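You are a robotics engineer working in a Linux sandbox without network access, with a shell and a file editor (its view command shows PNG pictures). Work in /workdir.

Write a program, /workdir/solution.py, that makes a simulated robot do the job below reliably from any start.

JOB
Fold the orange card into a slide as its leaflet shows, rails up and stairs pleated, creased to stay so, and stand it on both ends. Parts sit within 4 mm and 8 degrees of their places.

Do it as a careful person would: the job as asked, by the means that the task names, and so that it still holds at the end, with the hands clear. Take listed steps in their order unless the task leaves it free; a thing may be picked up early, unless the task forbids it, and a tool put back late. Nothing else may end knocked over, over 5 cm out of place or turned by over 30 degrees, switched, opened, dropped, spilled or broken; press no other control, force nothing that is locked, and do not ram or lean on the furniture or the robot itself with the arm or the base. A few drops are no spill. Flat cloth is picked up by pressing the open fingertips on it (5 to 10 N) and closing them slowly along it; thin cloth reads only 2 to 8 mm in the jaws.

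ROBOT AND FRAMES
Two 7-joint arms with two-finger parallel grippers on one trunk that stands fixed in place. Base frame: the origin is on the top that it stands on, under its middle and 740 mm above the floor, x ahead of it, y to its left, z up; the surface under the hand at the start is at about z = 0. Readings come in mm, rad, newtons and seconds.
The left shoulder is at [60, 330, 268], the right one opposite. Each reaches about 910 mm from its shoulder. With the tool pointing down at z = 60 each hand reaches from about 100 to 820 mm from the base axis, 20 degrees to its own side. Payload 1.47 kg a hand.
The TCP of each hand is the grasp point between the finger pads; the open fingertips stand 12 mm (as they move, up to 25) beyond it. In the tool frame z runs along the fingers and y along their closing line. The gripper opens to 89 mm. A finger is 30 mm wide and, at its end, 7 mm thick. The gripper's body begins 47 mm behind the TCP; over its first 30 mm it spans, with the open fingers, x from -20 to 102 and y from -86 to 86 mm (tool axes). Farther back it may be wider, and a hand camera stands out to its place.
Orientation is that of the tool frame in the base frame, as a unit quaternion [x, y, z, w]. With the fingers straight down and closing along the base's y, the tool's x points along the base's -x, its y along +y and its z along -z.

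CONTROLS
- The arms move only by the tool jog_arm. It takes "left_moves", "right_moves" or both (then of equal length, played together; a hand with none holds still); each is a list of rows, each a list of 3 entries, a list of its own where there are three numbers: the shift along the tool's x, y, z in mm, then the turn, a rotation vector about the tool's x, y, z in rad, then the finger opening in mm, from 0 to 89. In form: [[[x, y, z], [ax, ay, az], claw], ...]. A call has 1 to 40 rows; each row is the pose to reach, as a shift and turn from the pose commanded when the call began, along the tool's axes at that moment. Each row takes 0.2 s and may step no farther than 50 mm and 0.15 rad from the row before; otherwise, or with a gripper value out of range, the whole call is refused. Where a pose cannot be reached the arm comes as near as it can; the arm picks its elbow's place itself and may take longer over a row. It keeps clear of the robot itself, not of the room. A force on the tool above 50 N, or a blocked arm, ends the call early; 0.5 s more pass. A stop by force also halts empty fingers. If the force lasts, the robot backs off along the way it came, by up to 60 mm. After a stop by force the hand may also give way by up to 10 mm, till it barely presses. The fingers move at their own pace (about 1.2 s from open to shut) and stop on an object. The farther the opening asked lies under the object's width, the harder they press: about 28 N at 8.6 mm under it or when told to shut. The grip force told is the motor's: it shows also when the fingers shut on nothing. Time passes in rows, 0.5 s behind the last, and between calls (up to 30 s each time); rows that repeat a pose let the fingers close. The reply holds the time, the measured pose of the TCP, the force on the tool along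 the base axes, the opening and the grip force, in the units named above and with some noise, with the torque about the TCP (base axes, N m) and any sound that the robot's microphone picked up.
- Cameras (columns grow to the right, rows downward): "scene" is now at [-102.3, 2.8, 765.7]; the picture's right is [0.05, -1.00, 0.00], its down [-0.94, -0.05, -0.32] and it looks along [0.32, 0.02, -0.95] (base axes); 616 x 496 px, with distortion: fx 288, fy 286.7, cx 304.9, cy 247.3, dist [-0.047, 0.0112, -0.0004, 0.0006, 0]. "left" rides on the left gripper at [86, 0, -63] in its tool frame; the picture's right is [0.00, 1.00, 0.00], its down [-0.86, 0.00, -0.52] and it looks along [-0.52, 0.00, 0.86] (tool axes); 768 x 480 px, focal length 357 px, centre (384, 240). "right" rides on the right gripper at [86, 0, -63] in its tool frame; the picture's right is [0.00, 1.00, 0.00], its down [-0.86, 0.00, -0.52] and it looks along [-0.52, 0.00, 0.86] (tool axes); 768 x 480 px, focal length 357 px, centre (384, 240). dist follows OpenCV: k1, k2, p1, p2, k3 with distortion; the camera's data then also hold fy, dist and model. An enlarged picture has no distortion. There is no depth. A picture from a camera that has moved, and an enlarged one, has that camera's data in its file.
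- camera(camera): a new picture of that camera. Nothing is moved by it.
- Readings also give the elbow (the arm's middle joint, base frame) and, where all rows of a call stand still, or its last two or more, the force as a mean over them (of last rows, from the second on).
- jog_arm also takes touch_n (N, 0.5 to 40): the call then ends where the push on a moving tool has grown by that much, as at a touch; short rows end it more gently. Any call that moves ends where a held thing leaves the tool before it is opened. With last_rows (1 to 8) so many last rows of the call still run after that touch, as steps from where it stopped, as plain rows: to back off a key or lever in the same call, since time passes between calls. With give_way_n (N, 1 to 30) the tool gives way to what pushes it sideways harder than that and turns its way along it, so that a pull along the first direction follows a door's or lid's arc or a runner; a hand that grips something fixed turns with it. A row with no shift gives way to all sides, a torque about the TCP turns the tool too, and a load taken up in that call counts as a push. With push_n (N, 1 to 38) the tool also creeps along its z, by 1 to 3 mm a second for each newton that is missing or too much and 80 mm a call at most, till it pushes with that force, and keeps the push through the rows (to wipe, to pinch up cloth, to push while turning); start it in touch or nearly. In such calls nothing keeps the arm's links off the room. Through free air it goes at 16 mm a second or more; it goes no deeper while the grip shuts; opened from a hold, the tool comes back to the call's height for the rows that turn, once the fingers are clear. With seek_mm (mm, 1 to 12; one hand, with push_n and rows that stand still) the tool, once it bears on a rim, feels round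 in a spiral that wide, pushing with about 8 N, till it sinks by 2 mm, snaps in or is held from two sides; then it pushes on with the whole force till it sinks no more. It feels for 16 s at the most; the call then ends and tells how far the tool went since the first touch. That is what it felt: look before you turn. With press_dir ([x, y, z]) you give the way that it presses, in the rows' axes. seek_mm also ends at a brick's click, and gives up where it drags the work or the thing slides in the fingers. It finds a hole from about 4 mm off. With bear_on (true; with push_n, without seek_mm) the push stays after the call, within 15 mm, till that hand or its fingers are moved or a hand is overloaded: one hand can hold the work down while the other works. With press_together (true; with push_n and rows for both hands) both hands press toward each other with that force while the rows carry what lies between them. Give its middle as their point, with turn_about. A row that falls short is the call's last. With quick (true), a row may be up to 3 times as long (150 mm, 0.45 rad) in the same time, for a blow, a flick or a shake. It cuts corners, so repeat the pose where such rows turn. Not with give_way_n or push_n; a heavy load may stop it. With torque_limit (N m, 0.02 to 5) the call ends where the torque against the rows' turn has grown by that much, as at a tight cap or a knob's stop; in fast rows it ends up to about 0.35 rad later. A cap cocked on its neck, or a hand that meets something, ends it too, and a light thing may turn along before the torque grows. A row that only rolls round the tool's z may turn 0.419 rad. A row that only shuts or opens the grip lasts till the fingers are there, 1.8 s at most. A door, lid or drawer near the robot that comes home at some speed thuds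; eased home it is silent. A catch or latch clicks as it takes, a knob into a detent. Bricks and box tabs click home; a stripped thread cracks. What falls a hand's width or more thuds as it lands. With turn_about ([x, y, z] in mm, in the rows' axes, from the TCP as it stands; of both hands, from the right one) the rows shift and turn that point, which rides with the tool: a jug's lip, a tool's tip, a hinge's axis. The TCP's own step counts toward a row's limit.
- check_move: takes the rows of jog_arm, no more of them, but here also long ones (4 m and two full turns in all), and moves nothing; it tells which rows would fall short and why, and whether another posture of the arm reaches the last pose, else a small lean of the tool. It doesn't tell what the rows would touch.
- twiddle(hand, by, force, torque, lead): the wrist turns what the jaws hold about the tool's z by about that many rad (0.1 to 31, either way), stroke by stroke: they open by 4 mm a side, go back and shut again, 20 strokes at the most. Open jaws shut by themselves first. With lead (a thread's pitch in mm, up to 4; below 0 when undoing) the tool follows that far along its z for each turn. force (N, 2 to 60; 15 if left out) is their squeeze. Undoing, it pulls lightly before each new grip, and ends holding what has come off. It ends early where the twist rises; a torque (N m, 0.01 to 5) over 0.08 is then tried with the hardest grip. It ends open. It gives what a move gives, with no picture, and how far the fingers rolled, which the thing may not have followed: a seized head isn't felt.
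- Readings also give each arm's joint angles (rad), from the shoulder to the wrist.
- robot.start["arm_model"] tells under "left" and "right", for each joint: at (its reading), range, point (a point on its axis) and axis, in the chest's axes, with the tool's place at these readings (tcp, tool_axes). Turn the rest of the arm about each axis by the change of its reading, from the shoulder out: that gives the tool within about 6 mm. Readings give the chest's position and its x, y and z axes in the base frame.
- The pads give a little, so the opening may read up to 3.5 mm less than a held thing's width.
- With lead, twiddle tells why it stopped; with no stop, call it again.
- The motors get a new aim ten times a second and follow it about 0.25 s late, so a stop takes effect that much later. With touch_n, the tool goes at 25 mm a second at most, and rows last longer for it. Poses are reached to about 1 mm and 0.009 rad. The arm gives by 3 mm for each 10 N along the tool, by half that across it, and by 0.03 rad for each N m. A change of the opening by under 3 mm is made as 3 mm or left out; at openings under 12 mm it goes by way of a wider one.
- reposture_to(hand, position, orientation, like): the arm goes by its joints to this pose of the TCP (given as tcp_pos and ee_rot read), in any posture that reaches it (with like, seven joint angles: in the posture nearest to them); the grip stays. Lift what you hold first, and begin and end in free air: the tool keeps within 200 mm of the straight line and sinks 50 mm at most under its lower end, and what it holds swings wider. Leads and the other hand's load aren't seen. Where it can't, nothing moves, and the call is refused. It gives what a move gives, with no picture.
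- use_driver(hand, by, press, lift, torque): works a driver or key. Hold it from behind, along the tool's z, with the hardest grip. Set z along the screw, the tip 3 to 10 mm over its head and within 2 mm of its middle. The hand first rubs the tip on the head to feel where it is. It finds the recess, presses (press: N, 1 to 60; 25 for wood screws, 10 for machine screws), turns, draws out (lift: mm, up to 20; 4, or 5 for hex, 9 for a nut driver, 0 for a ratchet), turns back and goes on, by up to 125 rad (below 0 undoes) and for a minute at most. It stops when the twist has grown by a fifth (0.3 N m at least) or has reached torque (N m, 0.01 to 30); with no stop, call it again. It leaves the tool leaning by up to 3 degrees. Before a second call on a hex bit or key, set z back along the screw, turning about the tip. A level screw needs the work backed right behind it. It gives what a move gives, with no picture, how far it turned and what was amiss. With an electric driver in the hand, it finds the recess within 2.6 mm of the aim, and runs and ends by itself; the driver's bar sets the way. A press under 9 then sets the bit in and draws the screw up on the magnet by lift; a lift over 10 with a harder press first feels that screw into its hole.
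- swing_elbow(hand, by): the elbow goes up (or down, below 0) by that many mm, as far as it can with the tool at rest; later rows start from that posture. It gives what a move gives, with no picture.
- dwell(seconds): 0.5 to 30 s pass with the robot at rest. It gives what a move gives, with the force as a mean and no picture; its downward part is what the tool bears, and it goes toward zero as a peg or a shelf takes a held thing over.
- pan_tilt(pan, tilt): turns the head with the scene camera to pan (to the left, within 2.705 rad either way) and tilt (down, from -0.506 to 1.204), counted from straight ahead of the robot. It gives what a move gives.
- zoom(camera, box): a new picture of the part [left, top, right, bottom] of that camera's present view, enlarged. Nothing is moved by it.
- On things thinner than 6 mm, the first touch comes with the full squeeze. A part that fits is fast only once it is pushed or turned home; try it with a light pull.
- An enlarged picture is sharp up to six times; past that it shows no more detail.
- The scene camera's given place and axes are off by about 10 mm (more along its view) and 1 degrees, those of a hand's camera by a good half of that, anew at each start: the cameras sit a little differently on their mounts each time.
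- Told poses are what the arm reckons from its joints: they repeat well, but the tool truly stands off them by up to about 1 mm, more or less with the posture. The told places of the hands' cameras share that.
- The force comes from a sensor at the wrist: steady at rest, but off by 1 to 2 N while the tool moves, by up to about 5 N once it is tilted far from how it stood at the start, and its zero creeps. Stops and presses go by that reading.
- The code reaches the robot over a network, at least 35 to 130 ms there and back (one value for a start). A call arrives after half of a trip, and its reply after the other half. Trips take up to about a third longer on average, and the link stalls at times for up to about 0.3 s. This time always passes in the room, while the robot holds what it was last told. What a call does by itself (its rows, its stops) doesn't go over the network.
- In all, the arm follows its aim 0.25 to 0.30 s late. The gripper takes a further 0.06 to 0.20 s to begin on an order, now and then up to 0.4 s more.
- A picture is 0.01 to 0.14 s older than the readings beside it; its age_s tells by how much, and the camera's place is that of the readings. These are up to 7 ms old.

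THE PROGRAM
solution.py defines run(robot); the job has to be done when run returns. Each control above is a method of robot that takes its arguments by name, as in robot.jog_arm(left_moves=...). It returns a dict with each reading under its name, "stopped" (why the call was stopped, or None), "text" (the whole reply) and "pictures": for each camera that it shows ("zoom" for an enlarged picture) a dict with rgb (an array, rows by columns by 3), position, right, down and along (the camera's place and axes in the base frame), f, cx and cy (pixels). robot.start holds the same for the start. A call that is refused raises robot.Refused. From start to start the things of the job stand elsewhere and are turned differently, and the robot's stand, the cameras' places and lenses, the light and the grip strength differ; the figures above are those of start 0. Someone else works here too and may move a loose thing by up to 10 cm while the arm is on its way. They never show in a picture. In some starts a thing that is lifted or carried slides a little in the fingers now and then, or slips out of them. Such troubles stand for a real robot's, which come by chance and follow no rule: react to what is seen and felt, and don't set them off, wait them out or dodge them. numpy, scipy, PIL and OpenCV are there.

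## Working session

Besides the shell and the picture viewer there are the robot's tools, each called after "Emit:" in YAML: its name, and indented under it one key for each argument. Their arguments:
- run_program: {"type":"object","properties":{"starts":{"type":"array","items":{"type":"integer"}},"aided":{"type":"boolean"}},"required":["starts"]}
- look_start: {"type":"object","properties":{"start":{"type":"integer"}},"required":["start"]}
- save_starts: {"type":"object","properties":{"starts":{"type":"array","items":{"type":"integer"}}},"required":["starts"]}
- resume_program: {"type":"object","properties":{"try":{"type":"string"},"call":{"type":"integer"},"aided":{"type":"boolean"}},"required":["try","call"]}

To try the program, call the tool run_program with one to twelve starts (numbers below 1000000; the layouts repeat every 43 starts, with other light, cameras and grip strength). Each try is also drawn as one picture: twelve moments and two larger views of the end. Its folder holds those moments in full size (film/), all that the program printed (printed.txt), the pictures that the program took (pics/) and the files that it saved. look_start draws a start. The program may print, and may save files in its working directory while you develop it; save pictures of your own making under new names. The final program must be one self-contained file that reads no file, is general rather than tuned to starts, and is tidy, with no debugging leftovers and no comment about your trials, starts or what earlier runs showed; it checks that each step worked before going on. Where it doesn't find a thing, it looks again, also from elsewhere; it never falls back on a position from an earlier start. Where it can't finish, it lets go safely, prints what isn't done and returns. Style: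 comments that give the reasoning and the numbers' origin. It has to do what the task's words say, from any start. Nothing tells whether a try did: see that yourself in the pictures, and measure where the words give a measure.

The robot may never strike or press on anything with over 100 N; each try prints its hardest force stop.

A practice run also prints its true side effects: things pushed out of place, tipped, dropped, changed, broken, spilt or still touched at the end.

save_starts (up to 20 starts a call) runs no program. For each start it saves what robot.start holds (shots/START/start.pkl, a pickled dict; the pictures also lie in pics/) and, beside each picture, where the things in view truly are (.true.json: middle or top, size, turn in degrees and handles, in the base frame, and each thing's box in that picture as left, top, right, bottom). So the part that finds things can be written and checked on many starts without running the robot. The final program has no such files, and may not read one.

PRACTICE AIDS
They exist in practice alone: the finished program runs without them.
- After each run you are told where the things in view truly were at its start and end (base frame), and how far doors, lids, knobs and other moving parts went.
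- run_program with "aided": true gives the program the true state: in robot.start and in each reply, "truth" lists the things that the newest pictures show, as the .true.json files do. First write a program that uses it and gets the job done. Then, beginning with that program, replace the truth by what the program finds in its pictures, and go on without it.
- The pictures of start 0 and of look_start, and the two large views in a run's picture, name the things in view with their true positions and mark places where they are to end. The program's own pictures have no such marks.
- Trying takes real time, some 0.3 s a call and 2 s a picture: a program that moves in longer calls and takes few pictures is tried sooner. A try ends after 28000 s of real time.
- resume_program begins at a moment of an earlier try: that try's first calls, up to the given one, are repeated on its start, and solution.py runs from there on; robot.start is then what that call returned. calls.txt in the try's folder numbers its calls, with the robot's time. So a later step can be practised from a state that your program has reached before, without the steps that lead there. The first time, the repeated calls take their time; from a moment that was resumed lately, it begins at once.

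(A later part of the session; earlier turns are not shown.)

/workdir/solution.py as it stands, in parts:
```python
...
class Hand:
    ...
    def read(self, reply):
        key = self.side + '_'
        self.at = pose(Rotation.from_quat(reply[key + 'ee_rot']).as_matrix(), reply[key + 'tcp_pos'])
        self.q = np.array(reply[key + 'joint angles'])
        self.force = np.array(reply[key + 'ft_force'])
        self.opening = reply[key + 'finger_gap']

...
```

```bash
cd /workdir; cat src/i_fold.py src/j_stand.py; cat dev/r1.py dev/dbg.py dev/tr.py
```

```text
# ---------------------------------------------------------------------------------------------- folding
# A crease bent to q degrees and held there springs back to 0.6 (q - 10) + 6; it settles with a time constant of 4 s.
# Towards the printed face it goes as far as the fingers allow; the other way the card stops it at 140, which leaves 84.

HOLD = 12.
DEEP = 14.              # how deep the strip is pinched from its side
PLATFORM_GRIP = 176.5   # 1.5 mm clear of the platform's crease, which leaves 12.5 mm for folding the top riser
PLATFORM_MIDDLE = 182.
RAIL_GRIP = 40.         # close to the holding fingers, so that the card cannot twist between them
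STOP = 5.               # the holding fingers sit so far off the middle; their edge then stops a rail at 148 degrees
# For each fold of the stairs: how far past the crease the fingers begin, and the stairs' folds that the hand goes
# through; the last of them is held. Finished creases are soft, so for the last two the pleats above are first
# gathered, which makes them firm. None leaves a fold as it is.
PLEATS = {1: (16, [(-141,)]),
          2: (19, [(None, 152)]),
          3: (16, [(None, None, -143)]),
          4: (19, [(-120, 120, -125, 0), (-140, 130, -100, 0), (-140, 130, -100, 147)]),
          5: (15, [(-130, 130, -130, 130, 0), (-140, 125, -140, 125, 0), (-140, 125, -140, 125, -153)])}
EASED = np.array([-48., -88., 93., -88., 93., -88., 66., 66.])      # a little short of where the folds spring back to
# Where the card is folded, for the left hand as first hand: x, y, heading, z, and the roll towards the other hand.
# A search on the arms' model found these to leave both arms the most room; the later ones serve where a wall is near.
CHUTE_STAGES = [(330, -110, -.8, 530, .9), (370, 240, -.45, 530, .9), (230, 110, -.45, 530, .9), (180, 100, -.45, 530, .9)]
STAIRS_STAGES = [(240, 120, 0, 540, 0), (180, -100, 0, 540, 0), (240, 120, .45, 480, 0), (120, -250, -.45, 540, 0)]
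# A fold is taken as made between these angles.
LEAST = np.array([36., 78., 81., 78., 81., 78., 84., 84.])


def side_pinch(x, side, depth=DEEP, height=0., gap=THICK):
    """The tool in the flat card's frame, coming from one side, its tips so deep inside the strip's edge."""
    return fingers_at(np.array([x, side * (HALF - depth), height]), -side * Y, X, gap)


def with_folds(folds, changes):
    return np.array([changes.get(i) if changes.get(i) is not None else fold for i, fold in enumerate(folds)])


def swing(base, anchor, panel, grip, stages):
    """The poses of a hand that grips a panel while the folds go through the stages, 5 degrees a step."""
    poses = []
    for a, b in zip(stages, stages[1:]):
        count = int(np.ceil(max(abs(b - a).max(), abs((b - a).sum()), 1) / 5))
        poses += [base @ panel_frames(folds, anchor)[panel] @ grip for folds in np.linspace(a, b, count + 1)[1:]]
    return poses


def inspect(rig, views, mm=3., bend=4.):
    """Fits the held card to the views. Between the pads it can only have slid and turned in its own plane; if little
    of it is found within so many mm, it is looked for farther off."""
    fits = []
    for far in (mm, 2 * mm + 4):
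        fits.append(rig.card.fitted(views, [far, far, .5, .01, .01, far / 100], bend, reach=4 * far))
        if fits[-1].match > .9:
            break
    card = max(fits, key=lambda fit: fit.match)
    if not rig.holds(card.holder) or card.match < FOUND:
        raise Trouble('the card is not as it should be in the hand')
    rig.card = card
    return card


def is_made(card, fold):
    return card.folds[fold] * np.sign(LEAFLET[fold]) >= LEAST[fold]


def best_stage(rig, first, stages, ways):
    """Of the stages, mirrored as need be, the first at which both hands have ample room for their ways, else the best."""
    rated = []
    for x, y, yaw, z, roll in stages:
        stage = on_table(x, first.sign * y, first.sign * yaw, z) @ turn(X, -first.sign * roll)
        rated.append((min(best_worth(rig.postures(hand, way, JAWS, seeds=80)) for hand, way in ways(stage)), stage))
        if rated[-1][0] > 30:
            break
    return max(rated, key=lambda entry: entry[0])[1]


class Chute:
    """The work done while the first hand holds the chute's foot: it rolls the card about its length to offer it to the
    second hand, which comes from the side."""

    def __init__(self, rig):
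        self.rig, self.holder = rig, rig.card.holder
        self.helper, self.side = rig.other(self.holder), -self.holder.sign
        self.facing, self.angle = np.sign(rig.card.frame[0, 1]), np.pi / 2
        self.stage = best_stage(rig, self.holder, CHUTE_STAGES, self.ways)
        for (hand, way), gap in zip(self.ways(self.stage), (0, JAWS)):
            rig.reach(hand, way, gap)
        # Views from three rolls of either hand tell the card's seat apart from the camera's error.
        views = [self.view(look, tilt) for look, tilt in ((-np.pi / 2, .6), (-np.pi / 2, 0), (0, -.6), (np.pi / 2, 0))]
        inspect(rig, views, 5., .5).learn()

    def ways(self, stage):
        """All that the two hands are going to do there, in outline."""
        self.stage, grip, holding = stage, foot_pinch(self.facing), []
        for rail, angles in ((-self.side, (.5, .75, 1)), (self.side, (.75, .5, .25, 0))):
            holding += [self.rolled(np.pi * a) @ grip for a in angles]
            bent = with_folds(FLAT, {RAIL_FOLD[rail]: 120})
            holding += swing(self.rolled(np.pi * angles[-1]), RAIL_FOLD[rail] + 1, CHUTE, grip, [FLAT, bent, FLAT])[3::4]
        helping = [self.look_from(np.pi * a) for a in (-.5, 0, .5, 0)] + [stage @ side_pinch(RAIL_GRIP, self.side)]
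        helping += swing(stage, CHUTE, PLATFORM, side_pinch(PLATFORM_GRIP, self.side), [FLAT, 2 * LEAFLET])[::4]
        return (self.holder, holding + [holding[-1] @ shift(z=-70)]), (self.helper, helping)

    def rolled(self, angle):
        """The card with its printed face up at 0, towards the helper at a quarter turn and down at half a turn."""
        return self.stage @ turn(X, -self.side * angle)

    def roll_to(self, angle):
        seat = inv(self.rig.card.frame)
        self.rig.go(self.holder, *[self.rolled(a) @ seat for a in np.linspace(self.angle, angle, 4)[1:]])
        self.angle = angle

    def look_from(self, angle):
        return self.rolled(np.pi / 2) @ shift(120) @ turn(Z, angle) @ fingers_at(X * 15 + Z * 115, -Z, X)

    def view(self, angle=np.pi / 2, tilt=0.):
        self.rig.go(self.helper, self.look_from(angle))
        self.roll_to(np.pi / 2 + tilt)
        return self.rig.view(self.helper.side)

    def offer(self, rail):
        """Rolls the card till that rail is the helper's, and gives the card's frame; it may have slid on the way."""
        view = self.view(tilt=-rail * self.side * np.pi / 2)
        return inspect(self.rig, [view], bend=self.loose_folds() / 4).panels()[CHUTE]

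    def take_hold(self, frame, x, side, depth=DEEP):
        """The helper pinches the card from the side. Gives the pose to which it is to go back."""
        away, pinch = (frame @ side_pinch(x, side, far) for far in (-70, depth))
        self.rig.take_hold(self.helper, away, pinch, JAWS)
        return away

    def make_stop(self, frame, rail):
        """While the helper holds the card, the holder sets its fingers where they stop that rail."""
        rig, grip = self.rig, shift(y=-rail * STOP) @ foot_pinch(self.facing)
        rig.card = Card(inv(self.helper.at) @ frame, rig.card.folds, CHUTE, self.helper)
        rig.grip(self.holder, 8)
        rig.take_hold(self.holder, self.holder.aim, frame @ grip, 8, mm=3)
        rig.card = Card(inv(grip), rig.card.folds, CHUTE, self.holder)

    def start_rail(self, rail):
        """The helper pinches the rail and the holder rolls the chute about the crease, as far as the finger between
        them allows. That breaks the crease, which is too stiff for a mere push."""
        rig, holder, helper, fold = self.rig, self.holder, self.helper, RAIL_FOLD[rail]
        frame = self.offer(rail)
        away = self.take_hold(frame, RAIL_GRIP, rail, -7)
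        self.make_stop(frame, rail)
        grip = inv(rig.card.frame)
        flat, bent, eased = (with_folds(rig.card.folds, {fold: angle}) for angle in (0, 118, EASED[fold]))
        rig.follow(holder, swing(frame, fold + 1, CHUTE, grip, [flat, bent]))
        rig.wait(HOLD / 2)
        rig.follow(holder, swing(frame, fold + 1, CHUTE, grip, [bent, eased]))
        rig.card.folds = eased
        rig.grip(helper, 12)
        rig.go(helper, away, mm=12)
        rig.follow(holder, swing(frame, fold + 1, CHUTE, grip, [eased, flat]))

    def crease_rail(self, rail):
        """The helper's upper finger pushes the rail over while the lower one passes under the chute; then they
        squeeze the rail down on the holder's finger, or to 153 degrees if that should be out of the way."""
        rig, helper, gap = self.rig, self.helper, 15.5
        frame = self.offer(rail)
        # The upper pad runs 9 mm over the chute, so that the rail's edge cannot slip under it and jam.
        away, near, over, level = (frame @ side_pinch(RAIL_GRIP, rail, depth, height - gap / 2, gap)
                                   for depth, height in ((-70, 9), (-12, 9), (13, 9), (13, 11.3)))
        rig.go(helper, away, gap=gap)
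        rig.go(helper, near, mm=12)
        rig.follow(helper, route([near, over], mm=2))
        rig.play(helper, [level] * 3, 9.5)
        rig.wait(HOLD)
        rig.grip(helper, 44)
        rig.go(helper, away, mm=12)
        rig.card.folds[RAIL_FOLD[rail]] = 89.

    def reseat(self, rail):
        frame = self.offer(rail)
        away = self.take_hold(frame, PLATFORM_MIDDLE, rail)
        self.make_stop(frame, rail)
        self.rig.grip(self.helper, JAWS)
        self.rig.go(self.helper, away, mm=12)

    def raise_rails(self):
        for rail in (-self.side, self.side):
            fold = RAIL_FOLD[rail]
            self.start_rail(rail)
            for _ in range(3):
                self.crease_rail(rail)
                # A rail's slant shows best against the background, from half sideways.
                views = [self.view(tilt=.8 * rail * self.side * way) for way in (-1, 1)]
                if is_made(inspect(self.rig, views, bend=self.loose_folds()), fold):
                    break
                self.reseat(rail)
            else:
                raise Trouble('a rail does not stay up')

    def loose_folds(self):
        return np.where(abs(self.rig.card.folds) > 20, 8., .5)

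    def bend_platform(self):
        """The helper pinches the platform, bends it down and keeps the card."""
        rig, holder, helper = self.rig, self.holder, self.helper
        frame, grip = self.offer(self.side), side_pinch(PLATFORM_GRIP, self.side)
        self.take_hold(frame, PLATFORM_GRIP, self.side)
        flat, bent, eased = (with_folds(rig.card.folds, {0: angle}) for angle in (0, -79, EASED[0]))
        rig.follow(helper, swing(frame, CHUTE, PLATFORM, grip, [flat, bent]))
        rig.wait(HOLD)
        rig.follow(helper, swing(frame, CHUTE, PLATFORM, grip, [bent, eased]))
        rig.card = Card(inv(grip), with_folds(flat, {0: EASED[0]}), PLATFORM, helper)
        rig.grip(holder, 12)
        rig.go(holder, holder.aim @ shift(z=-70), mm=10)


class Stairs:
    """The work done while the second hand holds the platform level; the first one faces it and pleats."""

    def __init__(self, rig):
        self.rig, self.holder = rig, rig.card.holder
        self.folder, self.side = rig.other(self.holder), -self.holder.sign
        rig.park(self.folder)
        ways = self.ways(best_stage(rig, self.folder, STAIRS_STAGES, self.ways))
        for (hand, way), gap in zip(ways, (0, 14)):
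            rig.reach(hand, way, gap)
        # If the card has slid on the way, the fingers may sit on a crease; the hands pass it to and fro to mend that.
        far, wide = apart(inv(self.look(5.).frame), side_pinch(PLATFORM_GRIP, -self.side))
        if far > 3.5 or wide > .04:
            self.hand_over(PLATFORM_MIDDLE)
            self.hand_over(PLATFORM_GRIP)

    def ways(self, stage):
        """The folder needs a posture that serves for all five folds, which roll it by 250 degrees."""
        pleating = []
        for fold in PLEATS:
            before, _, folding, _, after = self.moves(stage, fold, with_folds(EASED, dict.fromkeys(range(fold, 6), 0)))
            pleating += [before, *folding[::6], folding[-1], after]
        return (self.holder, [stage @ inv(self.rig.card.frame)]), (self.folder, pleating)

    def look(self, mm=2.):
        card = self.rig.card
        return inspect(self.rig, [self.rig.view(self.holder.side)], mm, np.where(abs(card.folds) > 20, 6., 1.) * (np.arange(8) < 6))

    def moves(self, base, fold, folds):
        """The folder's poses for one fold: before the card, pinching it, folding, easing, and before it again."""
        past, stages = PLEATS[fold]
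        grip = side_pinch(CUTS[fold + 1] + past + 15, self.side)
        stages = [with_folds(folds, dict(enumerate(stage, 1))) for stage in stages]
        eased = np.where((np.arange(8) <= fold) & (stages[-1] != folds), EASED, folds)
        start, back = base @ panel_frames(folds, PLATFORM)[fold + 1] @ grip, shift(z=-45)
        easing = swing(base, PLATFORM, fold + 1, grip, [stages[-1], eased])
        return [start @ back, start, swing(base, PLATFORM, fold + 1, grip, [folds] + stages), easing, easing[-1] @ back]

    def pleat(self, fold):
        rig, folder, card = self.rig, self.folder, self.rig.card
        before, pinch, folding, easing, after = self.moves(card.panels()[PLATFORM], fold, card.folds)
        rig.take_hold(folder, before, pinch, 14)
        rig.follow(folder, folding)
        rig.wait(HOLD)
        rig.follow(folder, easing)
        rig.grip(folder, 14)
        rig.go(folder, after, mm=10)
        card.folds[fold] = 88. if LEAFLET[fold] > 0 else -84.

    def pleat_all(self):
        for fold in PLEATS:
            for _ in range(3):
                with suppress(Missed):
                    self.pleat(fold)
                if is_made(self.look(), fold):
                    break
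            else:
                raise Trouble(f'the {FOLD_NAMES[fold]} does not stay folded')

    def hand_over(self, x):
        """The folder pinches the platform at x and becomes the holder."""
        rig, folder, holder = self.rig, self.folder, self.holder
        grip = side_pinch(x, self.side)
        pinch = rig.card.panels()[PLATFORM] @ grip
        rig.take_hold(folder, pinch @ shift(z=-45), pinch, 14)
        rig.card = Card(inv(grip), rig.card.folds, PLATFORM, folder)
        self.holder, self.folder, self.side = folder, holder, -self.side
        rig.grip(holder, 14)
        rig.go(holder, holder.aim @ shift(z=-45), mm=10)
        self.look(1.)


# --------------------------------------------------------------------------------------- standing it up

CLEAR = 32.                                             # the opening with which the fingers draw off the platform
FEET = [0, 6], np.outer([0, CUTS[-1]], X)[:, None]      # the two ends: their panels and their places on the flat card


def feet_of(panels):
    return apply(panels[FEET[0]], FEET[1])[:, 0]


def standing(folds):
    """The platform's frame when the slide stands along x with the middle between its ends at the origin."""
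    feet = feet_of(panel_frames(folds, PLATFORM))
    span = feet[1] - feet[0]
    return turn(Y, np.arctan2(span[2], span[0])) @ shift(*-feet.mean(0))


def under_weight(folds):
    """The folds once the slide bears its own weight: by its statics that opens the platform by 2.5 degrees, and the
    risers lose what hanging had added to them."""
    return np.maximum(folds + 2.5 * (np.arange(8) == 0), -83)


def setting_way(tool):
    back = tool @ shift(z=-70)
    return [shift(z=120) @ tool, tool, back, shift(z=120) @ back]


def setting_postures(rig, hand):
    """Postures from which the hand can stand the slide well inside the table and away from everything, as
    (worth, posture), best first."""
    card, room = rig.card, rig.room
    spots = rig.random.uniform([-500, -700, -np.pi], [700, 700, np.pi], (20000, 3))
    frames = on_table(*spots.T) @ standing(under_weight(card.folds))
    tools = frames @ side_pinch(PLATFORM_MIDDLE, hand.sign)
    outline = apply(frames, card_balls(card.folds, PLATFORM)[:, :3])
    wrist = (tools @ shift(z=-270))[:, :3, 3]
    far = np.linalg.norm(wrist - hand.arm.points[1], axis=-1)
    space = np.min([room.to_things(outline).min(-1), -room.beyond_edge(outline).max(-1) - 40, room.to_things(wrist) - 40,
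                    hand_room(room, tools, CLEAR) + 30, far - 250, 680 - far], 0)
    good = np.resize(np.flatnonzero(space > 2 * MARGIN), 2400)
    ways = np.array(setting_way(tools[good]))
    q, miss = hand.arm.solve(ways[0], hand.arm.seeds(len(good), rig.random), 30)
    q, good, ways = q[miss < .5], good[miss < .5], ways[:, miss < .5]
    worth = rig.worth(hand, q, route(ways, 40), CLEAR) + np.minimum(space[good], 80) / 2 - 2 * abs(q - hand.q).sum(-1)
    return [(worth[i], q[i]) for i in np.argsort(-worth)[:12] if worth[i] > -np.inf]


def pass_to_setter(rig, stairs):
    """Leaves the slide with the hand that can better stand it, pinched in the middle of the platform: a carried card
    creeps in the fingers by about 1 mm a metre, and they must not get on to a crease."""
    stairs.hand_over(PLATFORM_MIDDLE)
    holder, folder = (best_worth(setting_postures(rig, hand)) for hand in (stairs.holder, stairs.folder))
    if folder > holder + 10:
        stairs.hand_over(PLATFORM_MIDDLE)
    rig.park(stairs.folder)


def stand(rig):
    """Sets the slide down. A crease that opens does not close again, so the slide is carried level and must neither be
    pressed nor drop: the fingers loosen when its ends touch, and the lower one then lets it sink on to them."""
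    hand = rig.card.holder
    rig.travel(hand, [q for _, q in setting_postures(rig, hand)], level=True)
    spot = hand.aim @ rig.card.frame
    card = inspect(rig, [rig.view(hand.side)], 2., 2. * (np.arange(8) < 6))
    frame = standing(under_weight(card.folds))
    above, tool, back, away = setting_way(on_table(*(spot @ inv(frame))[:2, 3], heading(spot)) @ frame @ inv(card.frame))
    rig.go(hand, above, shift(z=25) @ tool, mm=15)
    rig.go(hand, tool, mm=1.5)
    rig.grip(hand, 6)
    rig.play(hand, route([tool, shift(z=-2) @ tool], mm=.5))
    rig.grip(hand, CLEAR)
    rig.card = Card(tool @ card.frame, under_weight(card.folds), PLATFORM)
    rig.go(hand, back, mm=6)
    card = rig.card.fitted([rig.view(hand.side)], [3, 3, 3, .03, .03, .03], np.where(np.arange(8) < 6, 4., 0), reach=15)
    rig.go(hand, away)
    rig.card = card
    rig.park(hand)
    panels = card.panels()
    if card.match < FOUND or abs(feet_of(panels)[:, 2]).max() > 6 or abs(panels[PLATFORM][2, 1]) > .1:
        raise Trouble('the slide does not stand on both ends')


@_guard
def run(robot):
    _T['ck']=1; rig=Rig(_Count(robot))
    fetch(rig)
    chute=Chute(rig); print([h.q for h in rig.hands],chute.stage[:3,3])
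    chute.raise_rails(); chute.bend_platform()
    st=Stairs(rig); print([h.q for h in rig.hands]); st.pleat_all()
    pass_to_setter(rig,st); stand(rig); print('DONE',_T['last']['time_s'])

# ---- development wrappers
import builtins as _b
def print(*a,**k):
    with open('log.txt','a') as f: _b.print(*a,file=f)
import time as _time, pickle as _pickle
np.set_printoptions(precision=1, suppress=True, linewidth=200)
_NAMES=['platform','top riser','upper tread','middle riser','lower tread','bottom riser','far rail','near rail']
_T={'n':0,'last':None,'truth':{}}
_note=Rig.note
def _note2(self,reply):
    _T['last']=reply
    t=reply.get('truth')
    for th in ((t['things'] if isinstance(t,dict) else t) or []): _T['truth'][th['name'].replace('orange card slide ','')]=th
    r=_note(self,reply)
    if r and 'as much as was asked' not in r: print('   stopped:',r[:160])
    tx=reply.get('text') or ''
    if 'short' in tx or 'reach' in tx: print('   text:',' '.join(l for l in tx.splitlines() if 'short' in l or 'reach' in l)[:300])
    return r
Rig.note=_note2
_view=Rig.view
def _view2(self,name):
    cam=self.robot.camera
    def spy(**k):
        r=cam(**k); t=r.get('truth')
        for th in ((t['things'] if isinstance(t,dict) else t) or []): _T['truth'][th['name'].replace('orange card slide ','')]=th
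        return r
    class R:
        def __getattr__(s,a): return spy if a=='camera' else getattr(real,a)
    real=self.robot; self.robot=R()
    try: return _view(self,name)
    finally: self.robot=real
Rig.view=_view2
def _overlay(view,card):
    im=view.rgb.astype(np.uint8).copy()
    P=inv(view.frame)@view.hands.get(card.holder,np.eye(4))@card.frame@panel_frames(card.folds,card.anchor)
    panel,place,normal=outline_points(view,P)
    if len(panel):
        for p in view.pixels(apply(P[panel],place[:,None])[:,0]): cv2.circle(im,tuple(np.int32(np.round(p)).tolist()),1,(0,255,0),-1)
    return im
_fitted=Card.fitted
def _fitted2(self,views,*a,**k):
    c=_fitted(self,views,*a,**k); _T['n']+=1; t=_T['truth']; err=''
    P=views[-1].hands.get(c.holder,np.eye(4))@c.frame@panel_frames(c.folds,c.anchor)
    if 'orange card slide' in t: err='chute err %s'%(apply(P[0],np.array([[80.,0,0]]))[0]-t['orange card slide']['centre'])
    if 'bottom riser' in t: err+=' end err %s'%(apply(P[6],np.array([[330.,0,0]]))[0]-t['bottom riser']['centre'])
    step=inv(self.frame)@c.frame
    print(' fit%d t%.0f n%d match %.2f moved %s %s %s'%(_T['n'],_T['last']['time_s'],len(views),c.match,step[:3,3],np.degrees(rotvec(step)),err))
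    if abs(c.folds).max()>10: print('     folds',c.folds,'true',[t.get(n,{}).get('now') for n in _NAMES] if t else '')
    keep=[(cam,cam.offset) for cam,_,_ in getattr(c,'mounts',[])]
    for cam,off,_ in getattr(c,'mounts',[]): cam.offset=off
    cv2.imwrite('fit%02d.jpg'%_T['n'],_overlay(views[-1],c)[...,::-1])
    for cam,off in keep: cam.offset=off
    return c
Card.fitted=_fitted2
class _Count:
    def __init__(s,robot,n=0): s.real=robot; _T['calls']=n
    def __getattr__(s,a):
        f=getattr(s.real,a)
        if a in ('start','Refused'): return f
        def g(*x,**k):
            try: r=f(*x,**k)
            except s.real.Refused as e: print("   refused",a,str(e)[:150]); raise
            _T["calls"]+=1; return r
        return g
class _P(_pickle.Pickler):
    def persistent_id(s,o):
        if isinstance(o,type) and globals().get(o.__name__) is o and o.__module__==Rig.__module__: return ('c',o.__name__)
        if isinstance(o,_Count): return ('r',)
        if isinstance(o,np.ndarray) and o.nbytes>1e6:
            import os; f=os.path.abspath('big%x_%d.npy'%(id(o),o.size))
            if not os.path.exists(f): np.save(f,o.astype(np.float16) if o.dtype==np.float32 else o)
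            return ('b',f)
def _restore(robot,path):
    n=int(path.split('ck')[-1][:-4]); r=_Count(robot,n)
    class U(_pickle.Unpickler):
        def persistent_load(s,p):
            if p[0]=='b': x=np.load(p[1]); return x.astype(np.float32) if x.dtype==np.float16 else x
            return globals()[p[1]] if p[0]=='c' else r
    _T['last']=robot.start
    return U(open('/workdir/runs/'+path,'rb')).load()
def _log(f,name):
    def g(*a,**k):
        if _T.get('ck') and 'plan' not in name: _P(open('ck%d.pkl'%_T['calls'],'wb')).dump(a)
        t=_time.process_time(); print('>',name,[getattr(x,'side',x) for x in a[1:] if not isinstance(x,(np.ndarray,list,Stroke))],'t%.0f'%_T['last']['time_s'],'call',_T.get('calls')); r=f(*a,**k)
        return r
    return g
for _n in ['study','shove','take','relocate','stand','survey']:
    if _n in globals(): globals()[_n]=_log(globals()[_n],_n)
for _c,_ms in ((Chute,['__init__','start_rail','crease_rail','bend_platform']),(Stairs,['__init__','pleat','hand_over'])):
    for _m in _ms: setattr(_c,_m,_log(getattr(_c,_m),_m))

def _guard(f):
    def g(robot):
        import traceback
        try: f(robot)
        except Exception as e:
            print(''.join(l for l in traceback.format_exc().splitlines(True) if '~~' not in l and '^^' not in l and 'r=f(*a' not in l and ', in g' not in l)[-900:]); _b.print('FAILED',repr(e)[:200])
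    return g
def _trace(rig,cam,every=4,pics=False):
    """splits follow() into pieces and prints the true folds"""
    def follow(hand,poses):
        for i in range(0,len(poses),every):
            p=poses[i:i+every]; rig.play(hand,p+p[-1:]); r=rig.robot.camera(camera=cam); t={th['name'].replace('orange card slide ','') :th for th in (r['truth']['things'] if isinstance(r['truth'],dict) else r['truth'])}
            print('   ',i+len(p),[t.get(n,{}).get('now') for n in _NAMES],'gaps',[h.opening for h in rig.hands],'F',hand.force,'M',_T['last'][hand.side+'_ft_torque'],'off %.1f %.3f'%apart(hand.at,hand.aim))
    rig.follow=follow

def _peek(rig,cam):
    """prints the true folds at each hold"""
    old=rig.wait
    def wait(s):
        old(s)
        if s>2:
            r=rig.robot.camera(camera=cam() if callable(cam) else cam); t={th['name'].replace('orange card slide ','') :th for th in (r['truth']['things'] if isinstance(r['truth'],dict) else r['truth'])}
            print('    held',[t.get(n,{}).get('now') for n in _NAMES],'gaps',[h.opening for h in rig.hands],'F',[h.force for h in rig.hands])
    return wait

_strokes=Search.strokes
def _strokes2(self):
    t=_time.process_time(); r=_strokes(self)
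    print('  plan cpu %.0f'%(_time.process_time()-t))
    for k in r:
        a,b=k.frames[0],k.frames[-1]
        print('   stroke',k.hand.side,k.facing,round(k.place),'n',len(k.frames),'from',a[:2,3],'%.0f'%np.degrees(heading(a)),'to',b[:2,3],'%.0f'%np.degrees(heading(b)),'over %.0f'%overhang(self.room,b))
    return r
Search.strokes=_strokes2
def _tr(rig,cam,tag):
    r=rig.robot.camera(camera=cam); t={th['name'].replace('orange card slide ','') :th for th in (r['truth']['things'] if isinstance(r['truth'],dict) else r['truth'])}
    h=rig.card.holder or rig.hands[1]
    loc=lambda n: apply(inv(h.at@rig.card.frame) if rig.card.holder else np.eye(4),np.array([t[n]['centre']],float))[0] if n in t else None
    print(tag,'t%.0f'%_T['last']['time_s'],[t.get(n,{}).get('now') for n in _NAMES[:6]],'plat',loc('platform'),'tr',loc('top riser'),'br',loc('bottom riser'),'tcp',h.at[:3,3],h.opening)
    return r
```

```bash
cd /workdir; cat dev/mk2.sh dev/log.sh dev/stat.py; dev/mk2.sh dev/dbg.py dev/r1.py; python -c "import ast;ast.parse(open('solution.py').read())"
```

```text
#!/bin/bash
cd /workdir; cat src/[a-z]_*.py "$@" > solution.py; python3 -m py_compile solution.py && echo built $(wc -l < solution.py)
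#!/bin/bash
# dev/log.sh [lines] [run]
d=${2:-$(ls -d /workdir/runs/* | tail -1)}; echo $d; cut -c1-170 $d/log.txt | tail -${1:-40}
import re,glob,sys,numpy as np
np.set_printoptions(precision=1,suppress=True,linewidth=160)
E={}
for f in sorted(glob.glob('/workdir/runs/%s*/log.txt'%sys.argv[1])):
    L=open(f).read().splitlines(); ph=''; sl=[]
    for a,b in zip(L,L[1:]+['']):
        if a.startswith('>'): ph=' '.join(a.split()[1:3]); ph=ph if 'pleat' in ph else ph.split()[0]; k=0
        m=re.search(r'n(\d) match (\S+) moved \[(.*?)\] \[(.*?)\]',a)
        if m and ph not in('study','shove','relocate','take','survey'):
            mv=np.array(m.group(3).split(),float); r=np.array(m.group(4).split(),float); k+=1
            if (np.hypot(*mv[:2])>2 or abs(r[2])>1.2) and not(ph=='stand' and k==2): sl.append('%s %s %.1f'%(ph,mv[:2],r[2]))
            m2=re.search(r'folds \[(.*?)\] true \[(.*?)\]',b)
            if m2: E.setdefault(ph+(str(k) if ph=='stand' else ''),[]).append(np.array(m2.group(1).split(),float)-np.array(eval('['+m2.group(2).replace('None','np.nan')+']')))
    print(f.split('/')[-2],sl)
for k,v in E.items(): print(k.ljust(12),np.nanmean(v,0),np.nanstd(v,0))
built 1752
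```

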